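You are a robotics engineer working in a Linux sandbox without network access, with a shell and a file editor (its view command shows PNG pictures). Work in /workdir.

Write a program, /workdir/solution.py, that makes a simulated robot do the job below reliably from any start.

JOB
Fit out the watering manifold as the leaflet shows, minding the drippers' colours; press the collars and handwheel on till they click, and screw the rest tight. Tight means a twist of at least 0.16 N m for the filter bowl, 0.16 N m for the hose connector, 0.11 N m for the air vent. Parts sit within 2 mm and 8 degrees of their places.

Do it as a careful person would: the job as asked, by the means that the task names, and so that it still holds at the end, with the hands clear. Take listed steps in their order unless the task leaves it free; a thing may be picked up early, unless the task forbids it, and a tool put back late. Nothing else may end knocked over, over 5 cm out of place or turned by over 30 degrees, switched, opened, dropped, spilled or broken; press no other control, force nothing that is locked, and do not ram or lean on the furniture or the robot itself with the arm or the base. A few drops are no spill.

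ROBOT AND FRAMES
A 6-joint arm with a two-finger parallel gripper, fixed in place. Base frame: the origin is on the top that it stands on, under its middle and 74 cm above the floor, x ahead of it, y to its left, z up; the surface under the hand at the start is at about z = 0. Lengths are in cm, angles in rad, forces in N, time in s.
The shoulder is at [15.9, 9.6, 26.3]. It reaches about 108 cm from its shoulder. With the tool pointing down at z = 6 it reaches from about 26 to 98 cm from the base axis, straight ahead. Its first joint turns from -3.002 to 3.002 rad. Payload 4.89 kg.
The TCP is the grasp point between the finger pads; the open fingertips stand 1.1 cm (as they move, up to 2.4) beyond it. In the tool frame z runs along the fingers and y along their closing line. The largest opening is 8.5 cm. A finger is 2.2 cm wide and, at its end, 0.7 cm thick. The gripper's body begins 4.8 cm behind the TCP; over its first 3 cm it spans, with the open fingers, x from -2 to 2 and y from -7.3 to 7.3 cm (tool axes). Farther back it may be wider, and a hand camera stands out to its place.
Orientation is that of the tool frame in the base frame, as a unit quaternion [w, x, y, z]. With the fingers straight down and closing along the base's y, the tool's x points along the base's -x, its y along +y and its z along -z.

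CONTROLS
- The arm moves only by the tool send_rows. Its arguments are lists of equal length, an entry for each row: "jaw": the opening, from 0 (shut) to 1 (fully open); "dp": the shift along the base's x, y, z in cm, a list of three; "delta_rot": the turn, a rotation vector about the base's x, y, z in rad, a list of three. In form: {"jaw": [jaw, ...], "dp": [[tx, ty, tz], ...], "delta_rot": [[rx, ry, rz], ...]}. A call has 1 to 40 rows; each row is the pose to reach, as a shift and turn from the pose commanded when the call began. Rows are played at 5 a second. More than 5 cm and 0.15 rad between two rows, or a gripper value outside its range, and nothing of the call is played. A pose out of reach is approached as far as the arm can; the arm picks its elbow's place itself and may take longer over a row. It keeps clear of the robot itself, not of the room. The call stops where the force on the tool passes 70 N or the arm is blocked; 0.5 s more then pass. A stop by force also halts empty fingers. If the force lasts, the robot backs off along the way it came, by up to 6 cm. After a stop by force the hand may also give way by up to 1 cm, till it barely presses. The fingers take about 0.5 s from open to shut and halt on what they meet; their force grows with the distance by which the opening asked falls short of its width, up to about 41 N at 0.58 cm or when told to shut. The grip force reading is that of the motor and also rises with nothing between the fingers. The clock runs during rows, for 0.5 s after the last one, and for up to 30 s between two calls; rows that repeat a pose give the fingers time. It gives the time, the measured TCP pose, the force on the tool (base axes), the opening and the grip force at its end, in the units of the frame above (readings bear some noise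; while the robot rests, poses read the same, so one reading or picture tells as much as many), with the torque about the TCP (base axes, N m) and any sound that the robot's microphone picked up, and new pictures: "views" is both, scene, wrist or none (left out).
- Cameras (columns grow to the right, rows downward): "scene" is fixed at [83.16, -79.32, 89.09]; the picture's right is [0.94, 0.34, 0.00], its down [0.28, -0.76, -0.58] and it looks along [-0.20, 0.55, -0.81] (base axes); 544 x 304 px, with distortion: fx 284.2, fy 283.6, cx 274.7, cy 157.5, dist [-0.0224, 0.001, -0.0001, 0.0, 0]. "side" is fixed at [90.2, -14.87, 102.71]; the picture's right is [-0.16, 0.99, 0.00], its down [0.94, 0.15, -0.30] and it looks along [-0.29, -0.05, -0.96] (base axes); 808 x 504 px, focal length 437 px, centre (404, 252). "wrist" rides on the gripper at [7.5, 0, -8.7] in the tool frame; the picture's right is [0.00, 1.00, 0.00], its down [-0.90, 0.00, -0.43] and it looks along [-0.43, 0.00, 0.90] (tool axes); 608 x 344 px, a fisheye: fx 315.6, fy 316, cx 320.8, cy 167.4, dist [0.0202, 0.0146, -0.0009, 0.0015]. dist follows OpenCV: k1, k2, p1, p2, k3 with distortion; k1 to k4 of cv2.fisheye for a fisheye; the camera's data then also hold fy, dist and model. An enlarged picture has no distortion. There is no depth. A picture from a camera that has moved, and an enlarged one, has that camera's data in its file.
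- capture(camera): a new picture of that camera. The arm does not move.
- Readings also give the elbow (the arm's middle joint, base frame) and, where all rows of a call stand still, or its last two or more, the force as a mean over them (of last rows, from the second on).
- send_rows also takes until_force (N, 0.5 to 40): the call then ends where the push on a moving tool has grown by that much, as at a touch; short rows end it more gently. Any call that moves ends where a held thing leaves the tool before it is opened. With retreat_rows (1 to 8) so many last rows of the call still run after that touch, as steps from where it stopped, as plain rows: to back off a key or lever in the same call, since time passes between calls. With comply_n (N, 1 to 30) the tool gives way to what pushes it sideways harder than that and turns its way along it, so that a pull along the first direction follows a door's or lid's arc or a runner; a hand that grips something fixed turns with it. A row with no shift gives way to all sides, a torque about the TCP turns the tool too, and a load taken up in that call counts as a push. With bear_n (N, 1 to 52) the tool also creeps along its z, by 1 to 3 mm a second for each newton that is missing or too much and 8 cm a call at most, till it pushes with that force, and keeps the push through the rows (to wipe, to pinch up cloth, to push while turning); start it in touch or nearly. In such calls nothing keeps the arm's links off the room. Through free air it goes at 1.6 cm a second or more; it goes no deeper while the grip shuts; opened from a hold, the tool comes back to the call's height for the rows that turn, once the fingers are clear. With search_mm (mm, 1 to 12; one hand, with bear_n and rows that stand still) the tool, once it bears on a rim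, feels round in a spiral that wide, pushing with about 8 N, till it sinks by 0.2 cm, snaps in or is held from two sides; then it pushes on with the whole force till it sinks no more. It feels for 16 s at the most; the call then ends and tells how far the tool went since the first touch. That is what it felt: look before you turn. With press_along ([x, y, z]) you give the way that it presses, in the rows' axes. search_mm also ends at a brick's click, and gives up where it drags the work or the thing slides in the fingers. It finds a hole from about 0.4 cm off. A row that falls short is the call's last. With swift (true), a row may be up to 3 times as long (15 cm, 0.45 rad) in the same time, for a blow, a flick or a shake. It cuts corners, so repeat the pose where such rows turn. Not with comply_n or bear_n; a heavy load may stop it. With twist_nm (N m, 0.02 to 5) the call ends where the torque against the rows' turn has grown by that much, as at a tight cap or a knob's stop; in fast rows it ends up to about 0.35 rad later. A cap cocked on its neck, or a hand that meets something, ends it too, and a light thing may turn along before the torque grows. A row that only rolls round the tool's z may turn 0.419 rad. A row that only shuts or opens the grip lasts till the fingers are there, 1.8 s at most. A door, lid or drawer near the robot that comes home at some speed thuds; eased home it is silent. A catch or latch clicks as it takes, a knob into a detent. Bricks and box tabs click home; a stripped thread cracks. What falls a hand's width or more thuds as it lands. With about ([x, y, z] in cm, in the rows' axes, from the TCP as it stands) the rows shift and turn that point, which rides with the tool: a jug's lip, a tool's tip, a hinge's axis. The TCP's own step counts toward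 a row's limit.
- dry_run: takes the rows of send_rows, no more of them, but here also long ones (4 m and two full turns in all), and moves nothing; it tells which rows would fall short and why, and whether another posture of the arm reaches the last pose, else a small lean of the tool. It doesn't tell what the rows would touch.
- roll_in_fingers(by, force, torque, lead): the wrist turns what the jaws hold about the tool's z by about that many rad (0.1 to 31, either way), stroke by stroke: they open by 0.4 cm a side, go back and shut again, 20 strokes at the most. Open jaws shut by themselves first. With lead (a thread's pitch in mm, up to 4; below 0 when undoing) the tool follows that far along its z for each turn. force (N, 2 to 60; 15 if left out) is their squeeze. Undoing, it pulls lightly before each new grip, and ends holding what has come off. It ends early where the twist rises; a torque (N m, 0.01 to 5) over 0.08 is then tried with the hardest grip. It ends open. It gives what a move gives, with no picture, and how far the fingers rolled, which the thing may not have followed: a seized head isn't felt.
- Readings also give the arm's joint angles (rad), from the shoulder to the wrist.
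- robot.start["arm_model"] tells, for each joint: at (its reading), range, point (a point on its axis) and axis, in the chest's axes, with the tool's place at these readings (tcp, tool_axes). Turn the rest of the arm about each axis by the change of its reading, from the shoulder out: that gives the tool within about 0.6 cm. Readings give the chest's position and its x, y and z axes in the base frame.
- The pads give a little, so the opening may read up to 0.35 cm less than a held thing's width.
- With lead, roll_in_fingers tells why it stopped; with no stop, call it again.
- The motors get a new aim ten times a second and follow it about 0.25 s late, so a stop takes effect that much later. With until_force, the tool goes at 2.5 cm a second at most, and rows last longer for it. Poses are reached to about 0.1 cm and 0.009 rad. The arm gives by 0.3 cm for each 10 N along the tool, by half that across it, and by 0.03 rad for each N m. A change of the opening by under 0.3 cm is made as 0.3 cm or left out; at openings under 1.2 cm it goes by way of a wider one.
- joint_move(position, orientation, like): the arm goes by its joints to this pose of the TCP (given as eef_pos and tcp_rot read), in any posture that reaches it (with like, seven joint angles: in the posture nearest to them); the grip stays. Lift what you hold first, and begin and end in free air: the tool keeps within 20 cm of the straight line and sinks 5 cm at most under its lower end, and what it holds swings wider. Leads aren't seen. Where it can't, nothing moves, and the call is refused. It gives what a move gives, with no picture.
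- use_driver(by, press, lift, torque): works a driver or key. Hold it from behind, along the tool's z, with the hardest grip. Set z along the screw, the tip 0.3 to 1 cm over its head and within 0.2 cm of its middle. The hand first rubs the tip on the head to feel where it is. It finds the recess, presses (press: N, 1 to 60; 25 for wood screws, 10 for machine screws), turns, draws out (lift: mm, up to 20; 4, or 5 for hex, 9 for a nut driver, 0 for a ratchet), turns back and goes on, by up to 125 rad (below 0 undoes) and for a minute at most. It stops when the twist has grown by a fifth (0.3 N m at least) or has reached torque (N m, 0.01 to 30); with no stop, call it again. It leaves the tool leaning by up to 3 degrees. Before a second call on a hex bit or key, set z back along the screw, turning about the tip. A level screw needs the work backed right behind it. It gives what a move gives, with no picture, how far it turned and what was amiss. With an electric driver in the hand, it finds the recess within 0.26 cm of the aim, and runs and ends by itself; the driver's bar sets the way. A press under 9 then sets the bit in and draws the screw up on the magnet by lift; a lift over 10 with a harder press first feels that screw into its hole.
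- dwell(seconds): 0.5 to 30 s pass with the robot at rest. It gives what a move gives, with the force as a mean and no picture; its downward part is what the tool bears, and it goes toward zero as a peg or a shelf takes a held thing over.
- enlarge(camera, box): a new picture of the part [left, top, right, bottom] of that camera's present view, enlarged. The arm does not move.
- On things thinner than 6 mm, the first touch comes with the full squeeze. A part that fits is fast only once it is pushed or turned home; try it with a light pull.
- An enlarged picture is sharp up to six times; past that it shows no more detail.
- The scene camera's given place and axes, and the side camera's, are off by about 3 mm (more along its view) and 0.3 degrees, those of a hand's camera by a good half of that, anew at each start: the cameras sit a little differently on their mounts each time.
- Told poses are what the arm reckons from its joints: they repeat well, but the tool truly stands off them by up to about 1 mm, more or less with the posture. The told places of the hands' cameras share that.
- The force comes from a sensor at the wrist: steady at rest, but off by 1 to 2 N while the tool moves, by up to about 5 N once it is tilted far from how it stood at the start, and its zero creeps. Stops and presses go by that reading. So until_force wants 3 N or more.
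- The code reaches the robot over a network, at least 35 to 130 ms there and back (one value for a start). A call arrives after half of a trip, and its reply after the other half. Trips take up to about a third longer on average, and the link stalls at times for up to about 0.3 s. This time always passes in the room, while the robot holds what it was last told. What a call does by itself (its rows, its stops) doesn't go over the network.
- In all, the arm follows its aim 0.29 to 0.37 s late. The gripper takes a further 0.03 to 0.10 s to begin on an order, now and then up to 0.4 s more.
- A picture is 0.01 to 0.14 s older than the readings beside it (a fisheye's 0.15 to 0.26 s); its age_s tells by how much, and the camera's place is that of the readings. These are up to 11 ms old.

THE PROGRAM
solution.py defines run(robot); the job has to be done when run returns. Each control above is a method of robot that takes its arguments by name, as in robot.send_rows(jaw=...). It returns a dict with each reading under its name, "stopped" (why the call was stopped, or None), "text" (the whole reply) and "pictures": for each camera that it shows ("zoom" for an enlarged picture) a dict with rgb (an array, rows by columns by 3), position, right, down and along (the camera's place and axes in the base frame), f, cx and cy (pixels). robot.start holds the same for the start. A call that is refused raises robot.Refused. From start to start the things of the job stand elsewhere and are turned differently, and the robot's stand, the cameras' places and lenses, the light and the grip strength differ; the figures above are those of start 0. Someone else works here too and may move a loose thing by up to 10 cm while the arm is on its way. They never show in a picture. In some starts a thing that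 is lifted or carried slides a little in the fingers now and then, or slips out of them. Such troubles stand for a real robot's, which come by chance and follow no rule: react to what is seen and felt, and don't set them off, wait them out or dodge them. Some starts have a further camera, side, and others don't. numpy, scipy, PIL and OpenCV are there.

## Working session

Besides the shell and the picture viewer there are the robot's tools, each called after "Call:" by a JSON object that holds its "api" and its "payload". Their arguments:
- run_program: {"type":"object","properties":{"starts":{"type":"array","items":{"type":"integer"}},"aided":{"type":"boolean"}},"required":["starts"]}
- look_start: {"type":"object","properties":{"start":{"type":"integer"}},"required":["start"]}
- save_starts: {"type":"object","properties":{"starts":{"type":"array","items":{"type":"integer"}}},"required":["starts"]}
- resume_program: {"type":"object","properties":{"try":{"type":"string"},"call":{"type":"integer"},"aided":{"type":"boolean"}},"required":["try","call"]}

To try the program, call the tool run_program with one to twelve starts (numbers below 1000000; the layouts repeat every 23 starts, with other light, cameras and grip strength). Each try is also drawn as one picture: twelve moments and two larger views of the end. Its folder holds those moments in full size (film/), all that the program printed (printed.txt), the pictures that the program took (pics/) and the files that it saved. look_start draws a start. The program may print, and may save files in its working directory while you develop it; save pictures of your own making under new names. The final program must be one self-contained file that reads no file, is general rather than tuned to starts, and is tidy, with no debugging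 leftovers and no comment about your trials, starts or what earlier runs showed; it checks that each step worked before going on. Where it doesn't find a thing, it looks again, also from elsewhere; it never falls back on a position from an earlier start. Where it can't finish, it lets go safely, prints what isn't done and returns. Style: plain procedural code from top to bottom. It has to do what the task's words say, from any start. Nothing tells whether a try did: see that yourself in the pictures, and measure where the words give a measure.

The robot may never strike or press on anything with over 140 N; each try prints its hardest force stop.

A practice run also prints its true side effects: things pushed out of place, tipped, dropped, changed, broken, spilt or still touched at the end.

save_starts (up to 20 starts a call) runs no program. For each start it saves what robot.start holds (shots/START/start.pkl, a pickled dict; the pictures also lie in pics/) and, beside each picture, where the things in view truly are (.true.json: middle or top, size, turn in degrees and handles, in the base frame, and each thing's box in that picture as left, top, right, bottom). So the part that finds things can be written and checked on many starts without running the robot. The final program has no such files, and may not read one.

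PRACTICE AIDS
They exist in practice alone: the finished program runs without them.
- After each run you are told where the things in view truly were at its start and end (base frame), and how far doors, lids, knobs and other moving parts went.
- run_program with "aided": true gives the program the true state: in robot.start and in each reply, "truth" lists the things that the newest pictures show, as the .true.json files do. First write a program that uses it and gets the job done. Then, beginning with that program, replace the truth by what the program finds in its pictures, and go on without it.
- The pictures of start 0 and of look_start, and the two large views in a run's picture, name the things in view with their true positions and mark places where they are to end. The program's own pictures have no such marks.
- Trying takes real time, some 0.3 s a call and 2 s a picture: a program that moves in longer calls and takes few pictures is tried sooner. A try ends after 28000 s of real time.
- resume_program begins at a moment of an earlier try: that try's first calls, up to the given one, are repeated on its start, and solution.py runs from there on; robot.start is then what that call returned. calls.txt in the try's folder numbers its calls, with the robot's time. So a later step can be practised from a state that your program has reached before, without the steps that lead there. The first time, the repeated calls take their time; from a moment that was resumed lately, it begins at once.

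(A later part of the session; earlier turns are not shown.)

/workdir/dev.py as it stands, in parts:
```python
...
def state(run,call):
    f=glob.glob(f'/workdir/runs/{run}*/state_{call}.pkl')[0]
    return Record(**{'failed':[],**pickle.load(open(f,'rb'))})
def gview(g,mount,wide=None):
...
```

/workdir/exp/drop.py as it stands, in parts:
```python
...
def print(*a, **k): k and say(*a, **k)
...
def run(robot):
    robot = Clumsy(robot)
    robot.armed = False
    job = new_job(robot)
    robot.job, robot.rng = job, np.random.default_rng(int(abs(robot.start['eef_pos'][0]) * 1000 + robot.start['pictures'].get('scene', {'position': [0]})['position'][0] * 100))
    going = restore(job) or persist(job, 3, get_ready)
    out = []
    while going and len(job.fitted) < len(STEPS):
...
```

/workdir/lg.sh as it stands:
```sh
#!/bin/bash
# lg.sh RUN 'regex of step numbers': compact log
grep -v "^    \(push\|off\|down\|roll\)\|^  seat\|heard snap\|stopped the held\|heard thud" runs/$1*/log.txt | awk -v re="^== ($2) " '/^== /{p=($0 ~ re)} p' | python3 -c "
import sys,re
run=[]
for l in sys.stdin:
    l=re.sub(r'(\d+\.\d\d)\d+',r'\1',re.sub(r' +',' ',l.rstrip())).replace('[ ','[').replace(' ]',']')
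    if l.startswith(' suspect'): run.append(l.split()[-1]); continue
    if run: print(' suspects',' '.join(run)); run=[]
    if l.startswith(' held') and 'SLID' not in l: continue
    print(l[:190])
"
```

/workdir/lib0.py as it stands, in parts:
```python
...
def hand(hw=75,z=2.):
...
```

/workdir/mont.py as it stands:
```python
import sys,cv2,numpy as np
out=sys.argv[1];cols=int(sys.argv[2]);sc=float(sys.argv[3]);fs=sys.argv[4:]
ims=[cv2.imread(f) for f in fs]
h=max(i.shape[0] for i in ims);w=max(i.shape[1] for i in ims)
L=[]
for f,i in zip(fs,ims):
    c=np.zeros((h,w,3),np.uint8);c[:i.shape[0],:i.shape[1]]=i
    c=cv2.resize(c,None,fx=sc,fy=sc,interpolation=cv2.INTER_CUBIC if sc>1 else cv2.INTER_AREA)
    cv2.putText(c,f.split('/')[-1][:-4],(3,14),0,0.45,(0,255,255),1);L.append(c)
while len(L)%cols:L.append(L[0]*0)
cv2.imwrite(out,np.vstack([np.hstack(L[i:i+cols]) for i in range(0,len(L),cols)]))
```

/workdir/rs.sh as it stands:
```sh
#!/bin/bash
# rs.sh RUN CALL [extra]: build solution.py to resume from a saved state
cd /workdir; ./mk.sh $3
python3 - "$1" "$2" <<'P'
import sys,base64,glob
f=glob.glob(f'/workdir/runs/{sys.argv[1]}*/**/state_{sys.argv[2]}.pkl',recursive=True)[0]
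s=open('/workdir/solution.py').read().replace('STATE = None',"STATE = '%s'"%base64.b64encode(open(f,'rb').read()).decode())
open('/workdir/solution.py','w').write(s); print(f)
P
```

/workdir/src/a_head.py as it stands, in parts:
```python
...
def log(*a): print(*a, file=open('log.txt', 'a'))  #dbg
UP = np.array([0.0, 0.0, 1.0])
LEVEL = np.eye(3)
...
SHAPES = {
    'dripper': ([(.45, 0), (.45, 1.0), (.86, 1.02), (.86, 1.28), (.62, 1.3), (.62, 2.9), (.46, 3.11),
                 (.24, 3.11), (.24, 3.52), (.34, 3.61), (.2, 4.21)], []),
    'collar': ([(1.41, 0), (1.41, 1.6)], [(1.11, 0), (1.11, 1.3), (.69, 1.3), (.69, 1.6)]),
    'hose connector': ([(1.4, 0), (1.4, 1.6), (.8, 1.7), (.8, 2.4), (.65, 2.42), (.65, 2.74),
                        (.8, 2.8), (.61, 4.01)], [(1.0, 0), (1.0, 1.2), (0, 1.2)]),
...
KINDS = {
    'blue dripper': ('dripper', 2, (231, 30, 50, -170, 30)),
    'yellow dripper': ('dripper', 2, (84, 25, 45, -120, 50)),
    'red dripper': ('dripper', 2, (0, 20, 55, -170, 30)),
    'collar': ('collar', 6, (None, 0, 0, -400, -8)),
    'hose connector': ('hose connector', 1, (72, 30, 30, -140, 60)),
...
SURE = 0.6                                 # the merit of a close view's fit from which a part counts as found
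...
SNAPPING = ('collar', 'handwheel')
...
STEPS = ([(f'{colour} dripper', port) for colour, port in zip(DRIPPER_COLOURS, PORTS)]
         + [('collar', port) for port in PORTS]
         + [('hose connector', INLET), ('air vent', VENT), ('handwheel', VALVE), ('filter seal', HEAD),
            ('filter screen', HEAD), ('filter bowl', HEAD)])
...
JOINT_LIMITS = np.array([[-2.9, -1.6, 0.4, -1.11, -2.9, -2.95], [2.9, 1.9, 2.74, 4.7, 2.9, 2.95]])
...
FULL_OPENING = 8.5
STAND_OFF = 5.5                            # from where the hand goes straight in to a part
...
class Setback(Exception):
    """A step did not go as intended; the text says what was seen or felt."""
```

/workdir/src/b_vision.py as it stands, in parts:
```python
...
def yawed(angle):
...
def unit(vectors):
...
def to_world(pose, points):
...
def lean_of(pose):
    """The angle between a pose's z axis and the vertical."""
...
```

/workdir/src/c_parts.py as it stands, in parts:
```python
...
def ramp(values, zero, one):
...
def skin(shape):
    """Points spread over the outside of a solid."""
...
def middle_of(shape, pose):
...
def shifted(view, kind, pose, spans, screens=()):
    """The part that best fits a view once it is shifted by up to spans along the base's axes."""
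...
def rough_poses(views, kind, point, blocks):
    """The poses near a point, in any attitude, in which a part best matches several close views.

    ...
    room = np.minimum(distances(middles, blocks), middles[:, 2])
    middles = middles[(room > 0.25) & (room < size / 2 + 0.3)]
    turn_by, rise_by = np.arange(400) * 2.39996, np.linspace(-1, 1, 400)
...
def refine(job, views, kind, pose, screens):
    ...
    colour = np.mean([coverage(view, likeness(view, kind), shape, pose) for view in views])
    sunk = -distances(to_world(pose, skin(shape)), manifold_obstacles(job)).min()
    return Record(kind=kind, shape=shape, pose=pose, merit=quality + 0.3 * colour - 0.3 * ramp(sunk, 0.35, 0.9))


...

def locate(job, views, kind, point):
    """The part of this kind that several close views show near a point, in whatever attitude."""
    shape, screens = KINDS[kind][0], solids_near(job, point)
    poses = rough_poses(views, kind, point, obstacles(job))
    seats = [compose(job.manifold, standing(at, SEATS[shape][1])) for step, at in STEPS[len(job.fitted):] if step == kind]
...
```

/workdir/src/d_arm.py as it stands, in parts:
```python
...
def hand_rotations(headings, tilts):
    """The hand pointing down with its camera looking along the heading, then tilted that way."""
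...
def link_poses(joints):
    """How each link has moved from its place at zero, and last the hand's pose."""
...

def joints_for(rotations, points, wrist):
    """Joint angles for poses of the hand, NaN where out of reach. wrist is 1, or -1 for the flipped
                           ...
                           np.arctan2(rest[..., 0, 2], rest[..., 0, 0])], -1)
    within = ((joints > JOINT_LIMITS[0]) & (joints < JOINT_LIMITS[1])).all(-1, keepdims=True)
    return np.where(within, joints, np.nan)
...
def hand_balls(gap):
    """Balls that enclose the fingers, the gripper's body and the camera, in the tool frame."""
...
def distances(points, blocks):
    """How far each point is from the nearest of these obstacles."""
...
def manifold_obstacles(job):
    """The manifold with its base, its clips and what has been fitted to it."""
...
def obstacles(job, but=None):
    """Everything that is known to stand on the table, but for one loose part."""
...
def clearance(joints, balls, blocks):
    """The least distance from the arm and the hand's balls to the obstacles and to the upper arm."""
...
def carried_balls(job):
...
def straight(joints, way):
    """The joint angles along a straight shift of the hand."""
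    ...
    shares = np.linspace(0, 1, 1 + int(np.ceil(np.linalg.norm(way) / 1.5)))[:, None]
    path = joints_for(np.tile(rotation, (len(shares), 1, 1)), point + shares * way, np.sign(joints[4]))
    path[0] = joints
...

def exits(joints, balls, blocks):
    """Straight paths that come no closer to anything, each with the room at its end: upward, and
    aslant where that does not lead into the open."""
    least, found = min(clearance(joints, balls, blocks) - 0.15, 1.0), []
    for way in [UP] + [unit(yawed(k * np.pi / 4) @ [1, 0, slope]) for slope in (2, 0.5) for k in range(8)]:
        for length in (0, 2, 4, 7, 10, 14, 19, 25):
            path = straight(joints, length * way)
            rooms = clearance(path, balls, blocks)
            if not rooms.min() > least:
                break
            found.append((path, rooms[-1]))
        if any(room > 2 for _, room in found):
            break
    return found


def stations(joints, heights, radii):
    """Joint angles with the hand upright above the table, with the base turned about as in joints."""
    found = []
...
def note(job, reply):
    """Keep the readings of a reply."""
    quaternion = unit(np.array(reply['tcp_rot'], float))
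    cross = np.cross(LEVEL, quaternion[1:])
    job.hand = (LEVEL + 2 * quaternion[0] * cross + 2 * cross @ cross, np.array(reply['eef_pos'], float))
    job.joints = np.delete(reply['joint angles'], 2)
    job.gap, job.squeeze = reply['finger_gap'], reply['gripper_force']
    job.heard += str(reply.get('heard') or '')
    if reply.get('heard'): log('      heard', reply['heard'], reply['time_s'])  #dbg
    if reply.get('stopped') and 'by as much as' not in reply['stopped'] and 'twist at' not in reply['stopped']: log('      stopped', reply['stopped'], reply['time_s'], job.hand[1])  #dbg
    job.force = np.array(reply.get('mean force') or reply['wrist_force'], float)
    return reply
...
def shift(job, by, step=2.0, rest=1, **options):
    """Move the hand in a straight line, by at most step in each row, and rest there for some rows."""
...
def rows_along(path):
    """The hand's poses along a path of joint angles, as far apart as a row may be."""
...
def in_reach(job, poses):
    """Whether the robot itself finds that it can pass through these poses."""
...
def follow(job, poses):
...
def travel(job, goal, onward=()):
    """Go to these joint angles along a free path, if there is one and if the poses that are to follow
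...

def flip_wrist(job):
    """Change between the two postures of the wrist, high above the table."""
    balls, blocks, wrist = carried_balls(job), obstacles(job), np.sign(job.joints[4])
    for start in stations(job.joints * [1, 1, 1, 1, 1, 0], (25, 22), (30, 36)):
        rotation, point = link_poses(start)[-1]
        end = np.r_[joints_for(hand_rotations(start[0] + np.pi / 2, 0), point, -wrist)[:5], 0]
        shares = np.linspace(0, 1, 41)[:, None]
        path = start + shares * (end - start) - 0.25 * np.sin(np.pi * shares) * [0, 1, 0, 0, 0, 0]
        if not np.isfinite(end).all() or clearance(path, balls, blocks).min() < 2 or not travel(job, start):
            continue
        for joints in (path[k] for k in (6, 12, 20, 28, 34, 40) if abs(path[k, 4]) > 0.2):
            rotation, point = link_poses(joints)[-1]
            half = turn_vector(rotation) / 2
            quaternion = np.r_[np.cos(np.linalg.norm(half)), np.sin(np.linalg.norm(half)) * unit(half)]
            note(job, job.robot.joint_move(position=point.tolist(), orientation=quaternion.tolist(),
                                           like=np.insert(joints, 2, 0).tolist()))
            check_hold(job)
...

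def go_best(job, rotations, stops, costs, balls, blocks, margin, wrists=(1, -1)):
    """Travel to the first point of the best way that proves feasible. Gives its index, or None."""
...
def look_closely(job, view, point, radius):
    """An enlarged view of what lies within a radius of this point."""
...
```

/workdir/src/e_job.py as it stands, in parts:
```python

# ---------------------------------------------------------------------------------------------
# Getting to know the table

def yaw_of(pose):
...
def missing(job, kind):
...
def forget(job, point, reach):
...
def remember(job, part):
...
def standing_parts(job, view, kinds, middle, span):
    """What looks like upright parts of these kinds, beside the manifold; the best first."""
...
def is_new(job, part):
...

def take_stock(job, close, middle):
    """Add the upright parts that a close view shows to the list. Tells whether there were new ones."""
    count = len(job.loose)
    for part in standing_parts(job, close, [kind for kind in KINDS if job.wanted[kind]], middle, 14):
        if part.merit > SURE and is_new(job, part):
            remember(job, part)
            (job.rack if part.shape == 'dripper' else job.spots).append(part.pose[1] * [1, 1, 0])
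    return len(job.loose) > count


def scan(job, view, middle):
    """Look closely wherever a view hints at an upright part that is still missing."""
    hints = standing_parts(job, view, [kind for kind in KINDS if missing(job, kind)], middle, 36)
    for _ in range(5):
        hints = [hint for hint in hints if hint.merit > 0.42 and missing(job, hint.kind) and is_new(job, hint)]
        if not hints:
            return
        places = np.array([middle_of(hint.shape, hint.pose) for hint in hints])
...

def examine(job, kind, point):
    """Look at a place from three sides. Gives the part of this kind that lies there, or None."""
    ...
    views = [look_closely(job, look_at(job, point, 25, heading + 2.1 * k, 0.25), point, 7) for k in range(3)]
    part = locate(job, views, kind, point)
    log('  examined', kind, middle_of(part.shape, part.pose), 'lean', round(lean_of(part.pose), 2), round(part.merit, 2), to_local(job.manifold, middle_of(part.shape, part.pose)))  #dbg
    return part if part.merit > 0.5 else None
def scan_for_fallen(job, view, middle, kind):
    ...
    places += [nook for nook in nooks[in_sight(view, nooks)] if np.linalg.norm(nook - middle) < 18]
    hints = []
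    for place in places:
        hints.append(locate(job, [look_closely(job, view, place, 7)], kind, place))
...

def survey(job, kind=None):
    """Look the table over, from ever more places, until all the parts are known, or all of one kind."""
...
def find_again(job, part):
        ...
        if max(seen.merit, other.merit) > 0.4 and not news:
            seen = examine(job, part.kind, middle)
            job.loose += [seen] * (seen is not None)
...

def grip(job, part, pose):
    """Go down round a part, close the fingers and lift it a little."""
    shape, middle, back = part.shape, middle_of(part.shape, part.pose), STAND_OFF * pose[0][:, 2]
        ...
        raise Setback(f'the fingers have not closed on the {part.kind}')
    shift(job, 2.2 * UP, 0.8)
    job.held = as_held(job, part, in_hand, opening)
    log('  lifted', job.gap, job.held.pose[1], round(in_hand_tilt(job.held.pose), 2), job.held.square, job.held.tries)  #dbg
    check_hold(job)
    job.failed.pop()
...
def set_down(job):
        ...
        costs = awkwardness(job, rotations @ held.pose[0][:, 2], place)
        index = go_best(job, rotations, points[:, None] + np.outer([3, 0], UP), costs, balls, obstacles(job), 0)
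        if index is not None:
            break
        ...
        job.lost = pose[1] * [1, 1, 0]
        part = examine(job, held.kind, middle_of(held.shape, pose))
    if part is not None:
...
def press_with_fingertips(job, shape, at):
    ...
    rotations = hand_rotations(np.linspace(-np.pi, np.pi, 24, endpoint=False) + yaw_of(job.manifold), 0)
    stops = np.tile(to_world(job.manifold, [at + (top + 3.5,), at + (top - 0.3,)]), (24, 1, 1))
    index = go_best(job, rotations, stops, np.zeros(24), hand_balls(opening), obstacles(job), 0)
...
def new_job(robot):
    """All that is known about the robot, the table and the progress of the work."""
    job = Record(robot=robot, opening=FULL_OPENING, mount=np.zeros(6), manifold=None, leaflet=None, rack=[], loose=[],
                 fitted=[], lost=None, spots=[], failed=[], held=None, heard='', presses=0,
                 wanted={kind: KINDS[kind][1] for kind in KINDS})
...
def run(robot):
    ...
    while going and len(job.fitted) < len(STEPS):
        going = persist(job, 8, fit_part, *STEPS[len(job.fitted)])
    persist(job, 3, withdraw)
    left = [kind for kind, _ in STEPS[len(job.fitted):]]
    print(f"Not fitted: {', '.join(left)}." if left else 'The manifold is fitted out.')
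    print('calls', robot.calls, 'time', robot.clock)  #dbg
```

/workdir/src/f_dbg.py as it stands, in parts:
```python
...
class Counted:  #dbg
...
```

```bash
cd /workdir && ./lg.sh 036_start504 '6' | grep -v "again\|approach" | head -60; awk '/^== 8 /{p=1} /^== 9 /{p=0} p' runs/036_start504/log.txt | tail -12 | cut -c1-220
```

```text
== 6 ('fit_part', 'collar') call 393 t 561.7
 gripped collar [10.00 47.14 -0.] gap 2.77 49.5 [0.07 -0.21 0.54] tilt 0.01 axis [0.00 0.00 -1.] -1.56
 lifted 2.77 [0.00 0. 2.8] -0.0 True 0
 ** DROP collar 17 17 [21.86, 14.73, 12.81] local [-10.49 -3.40 12.81]
SETBACK the collar has left the fingers 420
== 6 ('fit_part', 'collar') call 420 t 601.7
 suspects 0.91
 examined collar [-4.86 57.92 1.62] lean 1.04 0.48 [-55.52 20.09 1.62]
 suspects 0.84
 examined collar [-4.78 57.55 2.18] lean 1.07 0.72 [-55.26 19.82 2.18]
 suspects 0.87
 examined collar [-4.89 57.74 1.62] lean 1.03 0.47 [-55.45 19.92 1.62]
 suspects 0.84
 examined collar [-3.47 59.30 1.09] lean 1.96 0.42 [-55.04 21.99 1.09]
 suspects 0.88
 examined collar [-4.80 57.54 1.91] lean 1.95 0.46 [-55.27 19.79 1.91]
 suspects 0.31 0.65
 examined collar [1.77 9.11 0.04] lean 0.52 0.34 [-24.90 -18.48 0.04]
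 suspects 0.68
 examined collar [4.39 9.35 0.72] lean 0.77 0.27 [-22.77 -16.94 0.72]
 suspects 0.61 0.86
dry [1.98 0.11 2.38 1.79 1.28 0.31] [-28.97 6.39 12.85] 9 would fall short: row 4, 5, 6, 7, 8, 9 (row 4: the arm would meet the robot's body; short by 1.1 cm and 0.14 rad; no clear posture r
dry [1.98 0.11 2.38 1.79 1.28 0.31] [-27.47 8.31 12.85] 7 would fall short: row 4, 5, 6, 7 (row 4: the arm would meet the robot's body; short by 1.1 cm and 0.12 rad; no clear posture reaches
dry [1.98 0.11 2.38 1.79 1.28 0.31] [-25.52 9.78 12.85] 5 would fall short: row 4, 5 (row 4: the arm would meet the robot's body; short by 1.0 cm and 0.08 rad; no clear posture reaches the l
survey [1.72 19.01 0.] the camera cannot get to its place
 suspects 0.79 0.79 0.84
 examined collar [27.75 19.98 5.45] lean 1.12 0.27 [-8.11 4.12 5.45]
 examined collar [21.96 14.76 4.76] lean 0.01 0.74 [-10.42 -3.32 4.76]
 inspect [0.07 -0.01 -0.02] 0.64
  again 0.81 0.56 [-0.079 -0.047 -0.   ] False
  gripped collar [ 2.886 44.968 -0.   ] gap 2.66 48.9 [ 0.54 -0.52  0.65] tilt 0.01 axis [ 0.004  0.005 -1.   ] -1.567
  lifted 2.66 [0.06 0.   2.81] -0.0 True 0
  seat [29.132 10.504  0.   ] 0.49 [-0.006  0.024 -0.   ] 0.31
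  held [0.06 0.   2.81] [([0.05, 0.04, 2.8], -0.01, 0.75), ([0.05, 0.04, 2.8], -0.01, 0.75)] 
    down 1350.7 [29.187 10.505  5.046] F [ 0.4 -0.4  0.8] gap 2.66  
    push 10 1359.2 [29.109 10.52   3.917] F [ 0.6 -0.5  1.5] gap 2.66 STOP 
    off [0.044 0.036]
    push 16 1360.9 [29.099 10.53   3.907] F [ 1.3 -0.8  3.4] gap 2.66 STOP 
      heard snap 1362.9
    push 24 1362.9 [29.054 10.5    3.796] F [ 0.8 -1.6 -0.6] gap 2.66 STOP 
  inspect [-0.051  0.057 -0.045] 0.77
```

```bash
cd /workdir && awk '/^== 6 /{p=1} /^== 7 /{p=0} p' runs/036_start504/log.txt | head -32 | cut -c1-160; ./lg.sh 036_start504 '9|10|11' | grep -v "again\|approach"; head -5 runs/036_start504/log.txt; ls runs/036_start504/pics | grep png | grep "^[45][0-9][0-9]_" | tr '\n' ' '
```

```text
== 6 ('fit_part', 'collar') call 393 t 561.7
  approach 0.0 4.6 0.05
  again 0.84 0.63 [-0.061  0.032 -0.   ] False
  gripped collar [10.003 47.146 -0.   ] gap 2.77 49.5 [ 0.07 -0.21  0.54] tilt 0.01 axis [ 0.005  0.004 -1.   ] -1.566
  lifted 2.77 [0.008 0.    2.8  ] -0.0 True 0
  ** DROP collar 17 17 [21.86, 14.73, 12.81] local [-10.498  -3.406  12.81 ]
      stopped the held thing left the tool 608.5 [21.87 14.73 12.81]
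SETBACK the collar has left the fingers 420
== 6 ('fit_part', 'collar') call 420 t 601.7
  approach 0.0 4.6 0.05
  again 0.08 0.06 [0.683 0.637 0.   ] False
  suspect [-4.678 58.347  1.4  ] 0.91
  examined collar [-4.86  57.922  1.621] lean 1.04 0.48 [-55.52   20.098   1.621]
  suspect [-5.178 58.347  1.4  ] 0.84
  examined collar [-4.785 57.556  2.183] lean 1.07 0.72 [-55.269  19.821   2.183]
  approach 2.2 4.2 0.05
  again 0.23 0.24 [-0.691  0.626  0.   ] False
  suspect [-4.785 58.056  1.4  ] 0.87
  examined collar [-4.893 57.745  1.621] lean 1.03 0.47 [-55.459  19.929   1.621]
  suspect [-5.035 57.806  1.4  ] 0.84
  examined collar [-3.479 59.306  1.094] lean 1.96 0.42 [-55.04   21.993   1.094]
  suspect [-4.915 57.934  1.4  ] 0.88
  examined collar [-4.803 57.54   1.913] lean 1.95 0.46 [-55.277  19.798   1.913]
  suspect [ 0.179 10.519  1.4  ] 0.31
  suspect [4.679 9.269 1.4  ] 0.65
  examined collar [1.774 9.119 0.041] lean 0.52 0.34 [-24.906 -18.483   0.041]
  suspect [3.848 9.833 1.4  ] 0.68
  examined collar [4.39  9.351 0.728] lean 0.77 0.27 [-22.775 -16.948   0.728]
  suspect [4.473 9.514 1.4  ] 0.61
  suspect [-20.777   3.264   1.4  ] 0.86
dry [1.984 0.115 2.388 1.796 1.288 0.318] [-28.978   6.399  12.856] 9 would fall short: row 4, 5, 6, 7, 8, 9 (row 4: the arm would meet the robot's body; short 
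dry [1.984 0.115 2.388 1.796 1.288 0.318] [-27.476   8.318  12.856] 7 would fall short: row 4, 5, 6, 7 (row 4: the arm would meet the robot's body; short by 1.1
== 9 ('fit_part', 'collar') call 806 t 1366.1
 gripped collar [5.50 33.50 -0.] gap 2.74 48.2 [0.66 -0.69 0.59] tilt 0.01 axis [-0.00 0.00 -1.] -1.57
 lifted 2.74 [0.03 0. 2.84] 0.0 True 0
 ** DROP collar 11 14 [32.54, 9.75, 14.62] local [1.21 -2.29 14.62]
SETBACK the collar has left the fingers 818
== 9 ('fit_part', 'collar') call 818 t 1379.5
 suspects 0.87
 examined collar [30.34 12.92 1.91] lean 3.13 0.77 [-2.29 -0.68 1.91]
 gripped collar [30.41 12.94 2.71] gap 2.74 49.2 [0.46 -0.67 1.57] tilt 0.32 axis [0.30 0.00 0.95] -1.79
 heard pop 1430.3
 lifted 2.66 [-0.16 0. 1.04] -2.83 True 3
 set down [3.03 42.00 1.89] lean 3.14 tilt 0.31 low 0.3 0.0
 examined collar [3.03 42.00 0.80] lean 3.14 0.81 [-40.63 10.33 0.80]
 gripped collar [3.06 41.95 1.60] gap 2.81 48.4 [0.41 1.71 -1.7] tilt 0.96 axis [-0.81 -0.00 0.57] -2.30
 lifted 2.81 [-0.03 0. 1.58] 2.19 True 3
 set down [3.56 41.42 1.42] lean 1.57 tilt 0.62 low 0.02 0.0
 examined collar [3.01 42.03 1.41] lean 1.57 0.84 [-40.67 10.35 1.41]
 gripped collar [3.58 41.46 1.41] gap 2.81 49.1 [1.16 1.02 2.3] tilt 0.8 axis [-0.69 -0.00 -0.71] 2.06
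 lifted 2.81 [0.92 0. 2.78] 0.77 True 3
 set down [3.03 41.96 0.08] lean 0.01 tilt 0.78 low 0.07 0.0
 gripped collar [3.02 41.93 -0.] gap 2.77 49.1 [1.09 -0.09 1.26] tilt 0.0 axis [-0.00 0.00 -1.] -1.56
 lifted 2.77 [-0.01 -0. 2.8] 0.0 True 0
 inspect [-0.06 0.07 -0.05] 0.76
== 10 ('fit_part', 'collar') call 964 t 1627.3
 gripped collar [1.58 22.31 -0.] gap 2.81 48.4 [0.76 -0.02 0.79] tilt 0.0 axis [0.00 0.00 -1.] -1.57
 lifted 2.81 [-0.03 -0. 2.77] -0.0 True 0
 inspect [-0.06 0.08 -0.07] 0.7
== 11 ('fit_part', 'collar') call 993 t 1668.1
 gripped collar [-2.57 17.25 -0.] gap 2.66 48.6 [0.99 -0.25 1.57] tilt 0.16 axis [-0.16 0.00 -0.98] -1.56
 lifted 2.66 [0.18 0. 2.73] 0.16 True 0
 ** DROP collar 7 14 [0.56, 29.26, 15.67] local [-36.26 -1.86 15.67]
SETBACK the collar has left the fingers 1007
== 11 ('fit_part', 'collar') call 1007 t 1686.8
 gripped collar [-0.93 23.10 -0.] gap 2.74 48.4 [0.76 -0.17 1.16] tilt 0.0 axis [0.00 0. -1.] -1.57
 lifted 2.74 [0.00 0. 2.79] -0.0 True 0
 inspect [-0.01 0.02 -0.03] 0.66
== 0 ('get_ready',) call 0 t 0.0
found [32.668 12.013 -0.   ] -0.5341225561665535 [41.8   20.38  -0.015] 0.7816566792644618
calibrated [32.645 12.3   -0.   ] -0.5393986728663958 [-0.031 -0.075 -0.104  0.    -0.001  0.001]
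== 0 ('fit_part', 'blue dripper') call 28 t 27.1
  approach 0.0 3.0 0.05
400_zoom.png 412_wrist.png 413_zoom.png 422_wrist.png 424_wrist.png 425_zoom.png 436_wrist.png 437_zoom.png 451_wrist.png 452_zoom.png 470_wrist.png 471_zoom.png 475_wrist.png 476_zoom.png 479_wrist.png 480_zoom.png 484_wrist.png 485_zoom.png 488_wrist.png 489_zoom.png 494_wrist.png 495_zoom.png 498_wrist.png 499_zoom.png 502_wrist.png 503_zoom.png 507_wrist.png 508_zoom.png 521_wrist.png 522_zoom.png 526_wrist.png 527_zoom.png 528_zoom.png 531_wrist.png 532_zoom.png 535_wrist.png 536_zoom.png 540_wrist.png 541_zoom.png 546_wrist.png 547_zoom.png 550_wrist.png 551_zoom.png 555_wrist.png 556_zoom.png 559_wrist.png 560_zoom.png 563_wrist.png 564_zoom.png 567_wrist.png 568_zoom.png 572_wrist.png 573_zoom.png 577_wrist.png 578_zoom.png 581_wrist.png 582_zoom.png 583_zoom.png 586_wrist.png 587_zoom.png 590_wrist.png 591_zoom.png 594_wrist.png 595_zoom.png 598_wrist.png 599_zoom.png 
```

```bash
cd /workdir && P=runs/036_start504/pics; python3 mont.py pics/m.png 3 0.7 $P/470_wrist.png $P/471_zoom.png $P/485_zoom.png $P/499_zoom.png $P/503_zoom.png $P/508_zoom.png; python3 - <<'P'
from dev import *
for c in (28,393,420):
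    job=state('036_start504',c); print(c,[(p.pose[1][:2].round(1).tolist(),round(p.merit,2)) for p in job.loose if p.kind=='collar'])
P
```

```text
28 [([6.6, 41.3], 0.75), ([5.5, 33.5], 0.8), ([19.4, 35.0], 0.78), ([1.6, 22.3], 0.78), ([-2.6, 17.2], 0.71), ([-6.5, 37.8], 0.76)]
393 [([6.6, 41.3], 0.75), ([5.5, 33.5], 0.8), ([19.4, 35.0], 0.78), ([1.6, 22.3], 0.78), ([-2.6, 17.2], 0.71), ([-6.5, 37.8], 0.76), ([10.1, 47.1], 0.81)]
420 [([6.6, 41.3], 0.75), ([5.5, 33.5], 0.8), ([19.4, 35.0], 0.78), ([1.6, 22.3], 0.78), ([-2.6, 17.2], 0.71), ([-6.5, 37.8], 0.76)]
```

View /workdir/pics/m.png

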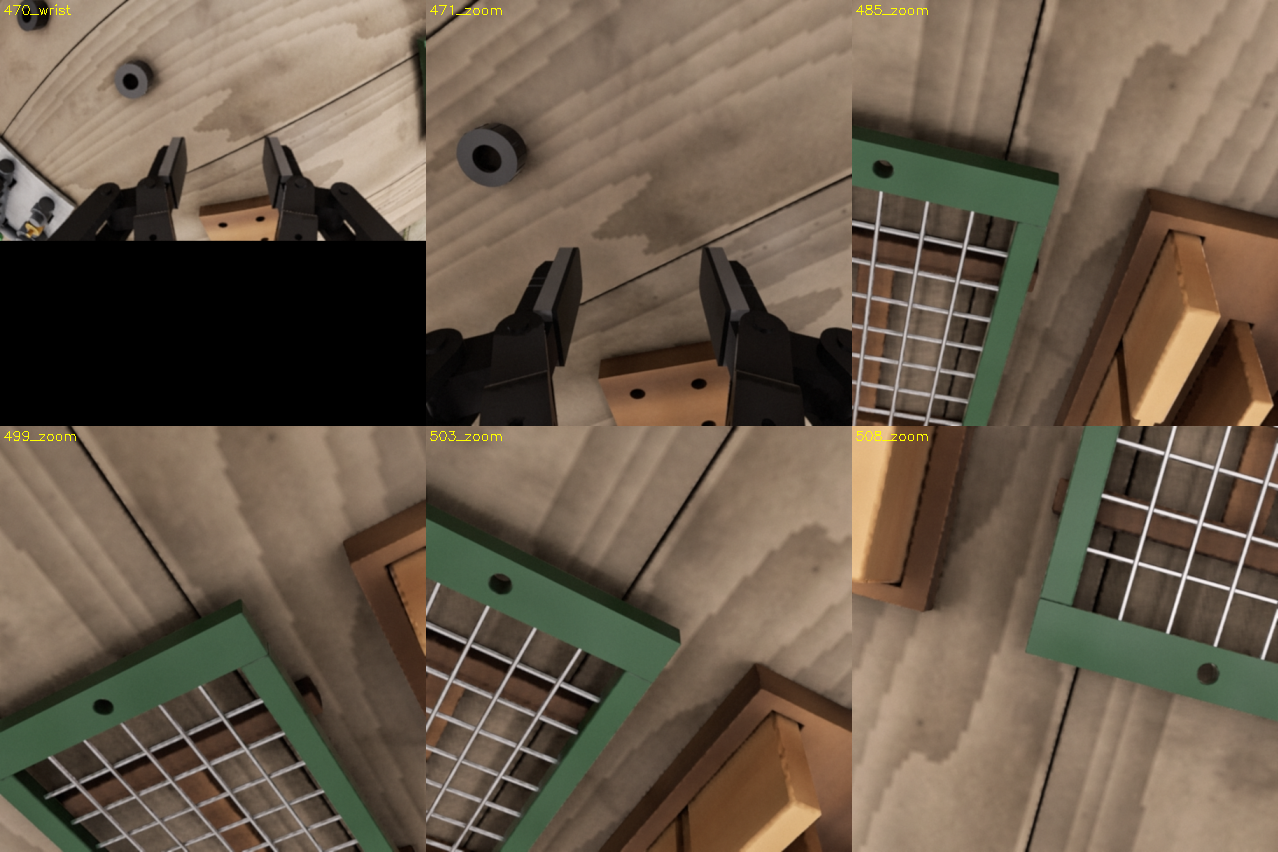

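```bash
cd /workdir && python3 - <<'P'
def sub(s,a,b,n=1):
    assert s.count(a)>=1,a
    return s.replace(a,b)
def cut(s,a,b): return s[s.index(a):s.index(b)]
s=open('src/d_arm.py').read()
s=sub(s,"def joints_for(rotations, points, wrist):","def joints_for(rotations, points, wrist, slack=0.0):")
s=sub(s,"((joints > JOINT_LIMITS[0]) & (joints < JOINT_LIMITS[1]))","((joints > JOINT_LIMITS[0] - slack) & (joints < JOINT_LIMITS[1] + slack))")
s=sub(s,"point + shares * way, np.sign(joints[4]))","point + shares * way, np.sign(joints[4]), 0.04)")
s=sub(s,cut(s,"def exits(","def stations("),'''def exits(joints, balls, blocks):
    """Straight paths that come no closer to anything, each with the room at its end: upward, and
    aslant or a little closer where that does not lead into the open."""
    here, found = clearance(joints, balls, blocks), []
    ways = [UP] + [unit(yawed(k * np.pi / 4) @ [1, 0, slope]) for slope in (2, 0.5) for k in range(8)]
    for least, way in ((min(here - closer, 1.0), way) for closer in (0.15, 0.5) for way in ways):
        for length in (0, 2, 4, 7, 10, 14, 19, 25):
            path = straight(joints, length * way)
            rooms = clearance(path, balls, blocks)
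            if not rooms.min() > least:
                break
            found += [(path, rooms[-1])] * (rooms[-1] > 0.6)
        if any(room > 2 for _, room in found):
            break
    return found[:3] + found[3:][-8:]


''')
s=sub(s,cut(s,"def flip_wrist(","def go_best("),'''def flip_wrist(job):
    """Change between the two postures of the wrist, high above the table."""
    balls, blocks, wrist = carried_balls(job), obstacles(job), np.sign(job.joints[4])
    for start in stations(job.joints * [1, 1, 1, 1, 1, 0], (25, 22), (30, 36, 42)):
        point = link_poses(start)[-1][1]
        end = np.r_[joints_for(hand_rotations(start[0] + np.pi / 2, 0), point, -wrist)[:5], 0]
        shares = np.linspace(0, 1, 41)[:, None]
        path = start + shares * (end - start) - 0.25 * np.sin(np.pi * shares) * [0, 1, 0, 0, 0, 0]
        if clearance(path, balls, blocks).min() > 2 and travel(job, start) and in_reach(job, rows_along(path)):
            follow(job, rows_along(path))
            if job.joints[4] * wrist < 0:
                return
    raise Setback('the wrist cannot change its posture')


''')
s=sub(s,"""    job.heard += str(reply.get('heard') or '')
""","""    job.heard += str(reply.get('heard') or '')
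    if 'pop' in str(reply.get('heard')):
        job.popped.append(job.hand[1])
""")
open('src/d_arm.py','w').write(s)

s=open('src/c_parts.py').read()
s=sub(s,"""    middles = middles[(room > 0.25) & (room < size / 2 + 0.3)]""","""    bore = min([r for r, _ in SHAPES[shape][1]] or [0])
    middles = middles[(room > 0.25 - 1.2 * bore) & (middles[:, 2] > 0.25) & (room < size / 2 + 0.3)]""")
s=sub(s,"""    sunk = -distances(to_world(pose, skin(shape)), manifold_obstacles(job)).min()
""","""    core = 0.75 * to_world(pose, skin(shape)) + 0.25 * middle_of(shape, pose)
    sunk = -distances(core, manifold_obstacles(job)).min()
""")
s=sub(s,"0.3 * ramp(sunk, 0.35, 0.9)","0.4 * ramp(sunk, 0.12, 0.33)")
s=sub(s,"def locate(job, views, kind, point):","def locate(job, views, kind, point, guesses=()):")
s=sub(s,"poses = rough_poses(views, kind, point, obstacles(job))","poses = rough_poses(views, kind, point, obstacles(job)) + list(guesses)")
open('src/c_parts.py','w').write(s)

s=open('src/e_job.py').read()
s=sub(s,cut(s,"def take_stock(","def scan(job"),'''def take_stock(job, close, middle):
    """Add the upright parts that a close view shows to the list. Where that makes one too many, a
    neighbour has been moved, and is struck off. Tells whether there were new ones."""
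    news = False
    for part in standing_parts(job, close, [kind for kind in KINDS if job.wanted[kind]], middle, 14):
        if part.merit > SURE and is_new(job, part):
            near = [p for p in job.loose if p.kind == part.kind and np.linalg.norm(p.pose[1] - part.pose[1]) < 12]
            if near and not missing(job, part.kind):
                gone = min(near, key=lambda p: shifted(close, p.kind, p.pose, (0.5, 0.5, 0)).merit)
                forget(job, middle_of(gone.shape, gone.pose), 0.1)
            remember(job, part)
            (job.rack if part.shape == 'dripper' else job.spots).append(part.pose[1] * [1, 1, 0])
            news = True
    return news


''')
s=sub(s,"def examine(job, kind, point):","def examine(job, kind, point, *guesses):")
s=sub(s,"part = locate(job, views, kind, point)\n","part = locate(job, views, kind, point, guesses)\n")
s=sub(s,cut(s,"    hints = []\n    for place in places:","def survey("),'''    hints = [locate(job, [look_closely(job, view, place, 7)], kind, place) for place in places]
    log('  suspects', [round(float(hint.merit), 2) for hint in hints])  #dbg
    tried = []
    for hint in sorted(hints, key=lambda p: -p.merit):
        place = middle_of(shape, hint.pose)
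        if hint.merit > 0.55 and len(tried) < 3 and all(np.linalg.norm((place - other)[:2]) > 2 for other in tried):
            tried.append(place)
            part = examine(job, kind, place, hint.pose)
            if part is not None:
                return remember(job, part)


''')
s=sub(s,"seen = examine(job, part.kind, middle)","seen = examine(job, part.kind, middle, part.pose)")
s=sub(s,"part = examine(job, held.kind, middle_of(held.shape, pose))","part = examine(job, held.kind, middle_of(held.shape, pose), pose)")
s=sub(s,"""    shift(job, 2.2 * UP, 0.8)
    job.held = as_held(job, part, in_hand, opening)
""","""    job.held = as_held(job, part, in_hand, opening)
    lift(job, part)
""")
s=sub(s,"def grip(job, part, pose):",'''def lift(job, part):
    """Lift a part that has been gripped; from between the fittings gently, and round what overhangs it."""
    body = to_world(part.pose, skin(part.shape))
    blocks, height = manifold_obstacles(job), 5.8 - body[:, 2].min()
    if lean_of(part.pose) < 0.1 and height < 2.2 or distances(body, blocks).min() > 0.5:
        return shift(job, 2.2 * UP, 0.8)
    balls = hand_balls(job.gap)
    points, radii = np.vstack([body, to_world(job.hand, balls[:, :3])]), np.r_[0 * body[:, 0], balls[:, 3] - 0.3]
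    rises = np.linspace(0.5, max(height, 2.2), 12)[:, None, None] * UP
    sides = [length * yawed(k * np.pi / 6)[:, 0] for length in (0, 0.4, 0.8) for k in range(12)]
    side = max(sides, key=lambda s: min((distances(points + s + rises, blocks) - radii).min(), 0.25) - 0.1 * np.linalg.norm(s))
    log('  lift', side, height)  #dbg
    shift(job, side + 0.5 * UP, 0.3, until_force=7)
    return shift(job, rises[-1, 0] - 0.5 * UP, 0.4, until_force=10)


def grip(job, part, pose):''')
s=sub(s,'"""Go down round a part, close the fingers and lift it a little."""','"""Go down round a part, close the fingers and lift it. The pose counts as failed until that is done."""')
s=sub(s,"""        index = go_best(job, rotations, points[:, None] + np.outer([3, 0], UP), costs, balls, obstacles(job), 0)
""","""        stops = np.stack([points + 3 * UP, points - STAND_OFF * rotations[:, :, 2], points], 1)
        index = go_best(job, rotations, stops, costs, balls, obstacles(job), 0)
""")
s=sub(s,"at + (top - 0.3,)]","at + (top + 0.1,)]")
s=sub(s,'''# ---------------------------------------------------------------------------------------------
# The job
''','''def mend(job):
    """Something was heard to pop loose: press on what had clicked home near there, till it clicks again."""
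    near = [(np.linalg.norm((to_world(job.manifold, pose[1]) - job.popped[-1])[:2]), shape, tuple(pose[1][:2]))
            for shape, pose in job.fitted if shape in SNAPPING]
    job.heard = ''
    any(press_with_fingertips(job, shape, at) for distance, shape, at in sorted(near) if distance < 9)
    job.popped.pop()
    job.presses = 0


# ---------------------------------------------------------------------------------------------
# The job
''')
s=sub(s,"""        going = persist(job, 8, fit_part, *STEPS[len(job.fitted)])
""","""        going = persist(job, 8, fit_part, *STEPS[len(job.fitted)])
        while going and job.popped:
            going = persist(job, 3, mend)
""")
s=sub(s,"spots=[], failed=[],","spots=[], failed=[], popped=[],")
open('src/e_job.py','w').write(s)
s=open('exp/drop.py').read()
s=sub(s,"        robot.armed = False\n        if dropped","        robot.armed = False\n        while ok and job.popped:\n            out.append('mend')\n            if not persist(job, 2, mend): job.popped = []\n        if dropped")
open('exp/drop.py','w').write(s)
s=open('dev.py').read().replace("{'failed':[],","{'failed':[],'popped':[],")
open('dev.py','w').write(s)
P
cat > exp/one.py <<'P'


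def run(robot):
    robot = Counted(robot)
    job = new_job(robot)
    restore(job)
    print(persist(job, 3, fit_part, *STEPS[len(job.fitted)]))
    while job.popped:
        persist(job, 1, mend)
P
python3 t29.py | tail -12; ./rs.sh 036_start504 818 exp/one.py
```

```text
036_start501 [ 0.925 -0.213  2.168  1.213  0.63   0.002] [-5.23 39.87 35.9 ]
1959 solution.py
/workdir/runs/036_start504/state_818.pklTraceback (most recent call last):
  File "/workdir/t29.py", line 6, in <module>
    print('here',clearance(job.joints,balls,blocks), [r.round(1) for _,r in exits(job.joints,balls,blocks)])
                                                                            ~~~~~^^^^^^^^^^^^^^^^^^^^^^^^^
  File "<string>", line 959, in exits
TypeError: can't multiply sequence by non-int of type 'numpy.bool'
```

```bash
cd /workdir && python3 - <<'P'
def sub(s,a,b,n=1):
    assert s.count(a)>=1,a
    return s.replace(a,b)
s=open('src/d_arm.py').read()
s=sub(s,"            found += [(path, rooms[-1])] * (rooms[-1] > 0.6)\n","            if rooms[-1] > 0.6:\n                found.append((path, rooms[-1]))\n")
s=sub(s,"""    if 'pop' in str(reply.get('heard')):
        job.popped.append(job.hand[1])
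""","")
s=sub(s,'''    """Keep the readings of a reply."""
''','''    """Keep the readings of a reply."""
    if 'pop' in str(reply.get('heard')):
        job.popped.append(min(job.hand[1], np.array(reply['eef_pos'], float), key=lambda point: point[2]))
''')
open('src/d_arm.py','w').write(s)
s=open('src/e_job.py').read()
s=sub(s,"if lean_of(part.pose) < 0.1 and height < 2.2 or distances","if (lean_of(part.pose) < 0.1 and height < 2.2) or distances")
s=sub(s,"job = Record(robot=robot, opening=FULL_OPENING,","job = Record(robot=robot, hand=(LEVEL, np.zeros(3)), opening=FULL_OPENING,")
open('src/e_job.py','w').write(s)
P
python3 t29.py | tail -10; ./rs.sh 036_start504 818 exp/one.py
```

```text
036_start484 [-0.84   1.04   1.6   -1.134 -0.827  0.737] [52.78 -7.56  5.01]
here -0.21994228446649844 [np.float64(1.7), np.float64(3.6)]
route True
    0 [-0.84   0.137  1.945 -1.059 -1.571  0.   ] [ 36.002 -13.395  25.   ]
    6 [-0.84  -0.053  2.011 -0.599 -1.1    0.   ] [ 49.272 -11.74   30.429]
    12 [-0.84  -0.218  2.077 -0.138 -0.628  0.   ] [55.401 -5.705 41.68 ]
    20 [-0.84  -0.368  2.164  0.476  0.     0.   ] [50.957  6.178 47.498]
    28 [-0.84  -0.422  2.252  1.09   0.628  0.   ] [42.758  8.4   37.787]
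    34 [-0.84  -0.41   2.317  1.55   1.1    0.   ] [38.768 -0.021 28.625]
    40 [-0.84  -0.373  2.383  2.01   1.571  0.   ] [ 36.002 -13.395  25.   ]
1960 solution.py
/workdir/runs/036_start504/state_818.pkl
```

Call:
{"api": "resume_program", "payload": {"try": "036_start504", "call": 818}}

```text
start 504: the program ran to its end; ended at 1473 s after 51 calls; force stops 0; side effects: none; picture: runs/039_start504/film.png
truly, at the start (base frame, cm): watering manifold middle [32.7, 12.3, 3.4], turned -31.0 degrees; blue dripper middle [19.4, 44.5, 2.7], turned -62.0 degrees; yellow dripper middle [17.4, 48.2, 2.7], turned -62.0 degrees; red dripper middle [15.4, 51.9, 2.7], turned -62.0 degrees; red dripper middle [19.3, 54.0, 2.7], turned -62.0 degrees; blue dripper middle [23.3, 46.6, 2.7], turned -62.0 degrees; yellow dripper middle [21.3, 50.3, 2.7], turned -62.0 degrees; filter seal middle [29.7, -9.8, 0.4], turned -50.0 degrees; filter screen middle [52.3, -5.4, 2.5], turned -42.0 degrees; locking collar middle [-6.5, 37.8, 0.8], turned -82.0 degrees; locking collar middle [-2.6, 17.3, 0.8], turned -37.0 degrees; locking collar middle [1.6, 22.3, 0.8], turned -77.0 degrees; locking collar middle [6.5, 41.3, 0.8], turned -58.0 degrees; locking collar middle [5.5, 33.5, 0.8], turned -51.0 degrees; locking collar middle [19.4, 35.0, 0.8], turned -14.0 degrees; filter bowl middle [62.8, -1.3, 3.9], turned -44.0 degrees
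truly, at the end (base frame, cm): watering manifold middle [32.7, 12.3, 3.4], turned -31.0 degrees; blue dripper middle [21.9, 14.8, 5.7], turned -89.0 degrees; yellow dripper middle [40.5, 3.7, 6.7], turned -31.0 degrees; red dripper middle [29.1, 10.5, 5.7], turned -138.0 degrees; red dripper middle [32.7, 8.3, 5.7], turned -137.0 degrees; blue dripper middle [21.0, 48.9, 2.3], turned -156.0 degrees; yellow dripper middle [23.5, 40.0, 0.7], turned 14.0 degrees; filter seal middle [29.7, -9.8, 0.4], turned -50.0 degrees; filter screen middle [52.3, -5.4, 2.5], turned -42.0 degrees; locking collar middle [29.1, 10.5, 4.6], turned 47.0 degrees; locking collar middle [-2.6, 17.3, 0.8], turned -37.0 degrees; locking collar middle [1.6, 22.3, 0.8], turned -77.0 degrees; locking collar middle [21.9, 14.8, 4.6], turned -150.0 degrees; locking collar middle [32.7, 8.3, 4.6], turned 179.0 degrees; locking collar middle [25.5, 12.7, 4.6], turned -66.0 degrees; filter bowl middle [62.8, -1.3, 3.9], turned -44.0 degrees
True
```

```bash
cd /workdir; cat runs/039_start504/log.txt | cut -c1-200
```

```text
== 9 ('fit_part', 'collar') call 818 t 1388.2
  suspects [0.85, 0.69, 0.37, 0.78, 0.62, 0.68]
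  examined collar [30.504 14.363  1.908] lean 0.01 0.77 [-2.898  0.631  1.908]
  approach 0.0 4.6 0.05
  again 0.62 0.44 [ 0.045  0.001 -0.   ] False
  gripped collar [30.545 14.365  1.108] gap 2.63 48.2 [ 0.79 -0.82  0.88] tilt 0.0 axis [ 0.001  0.004 -1.   ] -1.571
  lift [0. 0. 0.] 4.679957692407653
  lifted 2.63 [-0.028  0.     2.772] -0.0 True 0
  seat [32.736  8.357  0.   ] 0.46 [ 0.003 -0.008  0.   ] 0.27
  held [-0.028  0.     2.772] [([-0.08, 0.06, 2.86], -0.0, 0.75), ([-0.08, 0.06, 2.86], -0.0, 0.75)] 
    down 1461.4 [32.717  8.366  5.035] F [ 0.9 -0.5  0.7] gap 2.63  
    push 10 1465.2 [32.727  8.356  3.945] F [ 0.8 -0.4  2. ] gap 2.63 STOP 
    off [-0.011 -0.002]
    push 16 1467.0 [32.727  8.356  3.945] F [ 1.1 -0.3  1.8] gap 2.63 STOP 
      heard snap 1469.4
    push 24 1469.4 [32.697  8.316  3.845] F [ 0.6 -0.4  1.6] gap 2.63 STOP 
  inspect [-0.044 -0.026 -0.07 ] 0.73
```

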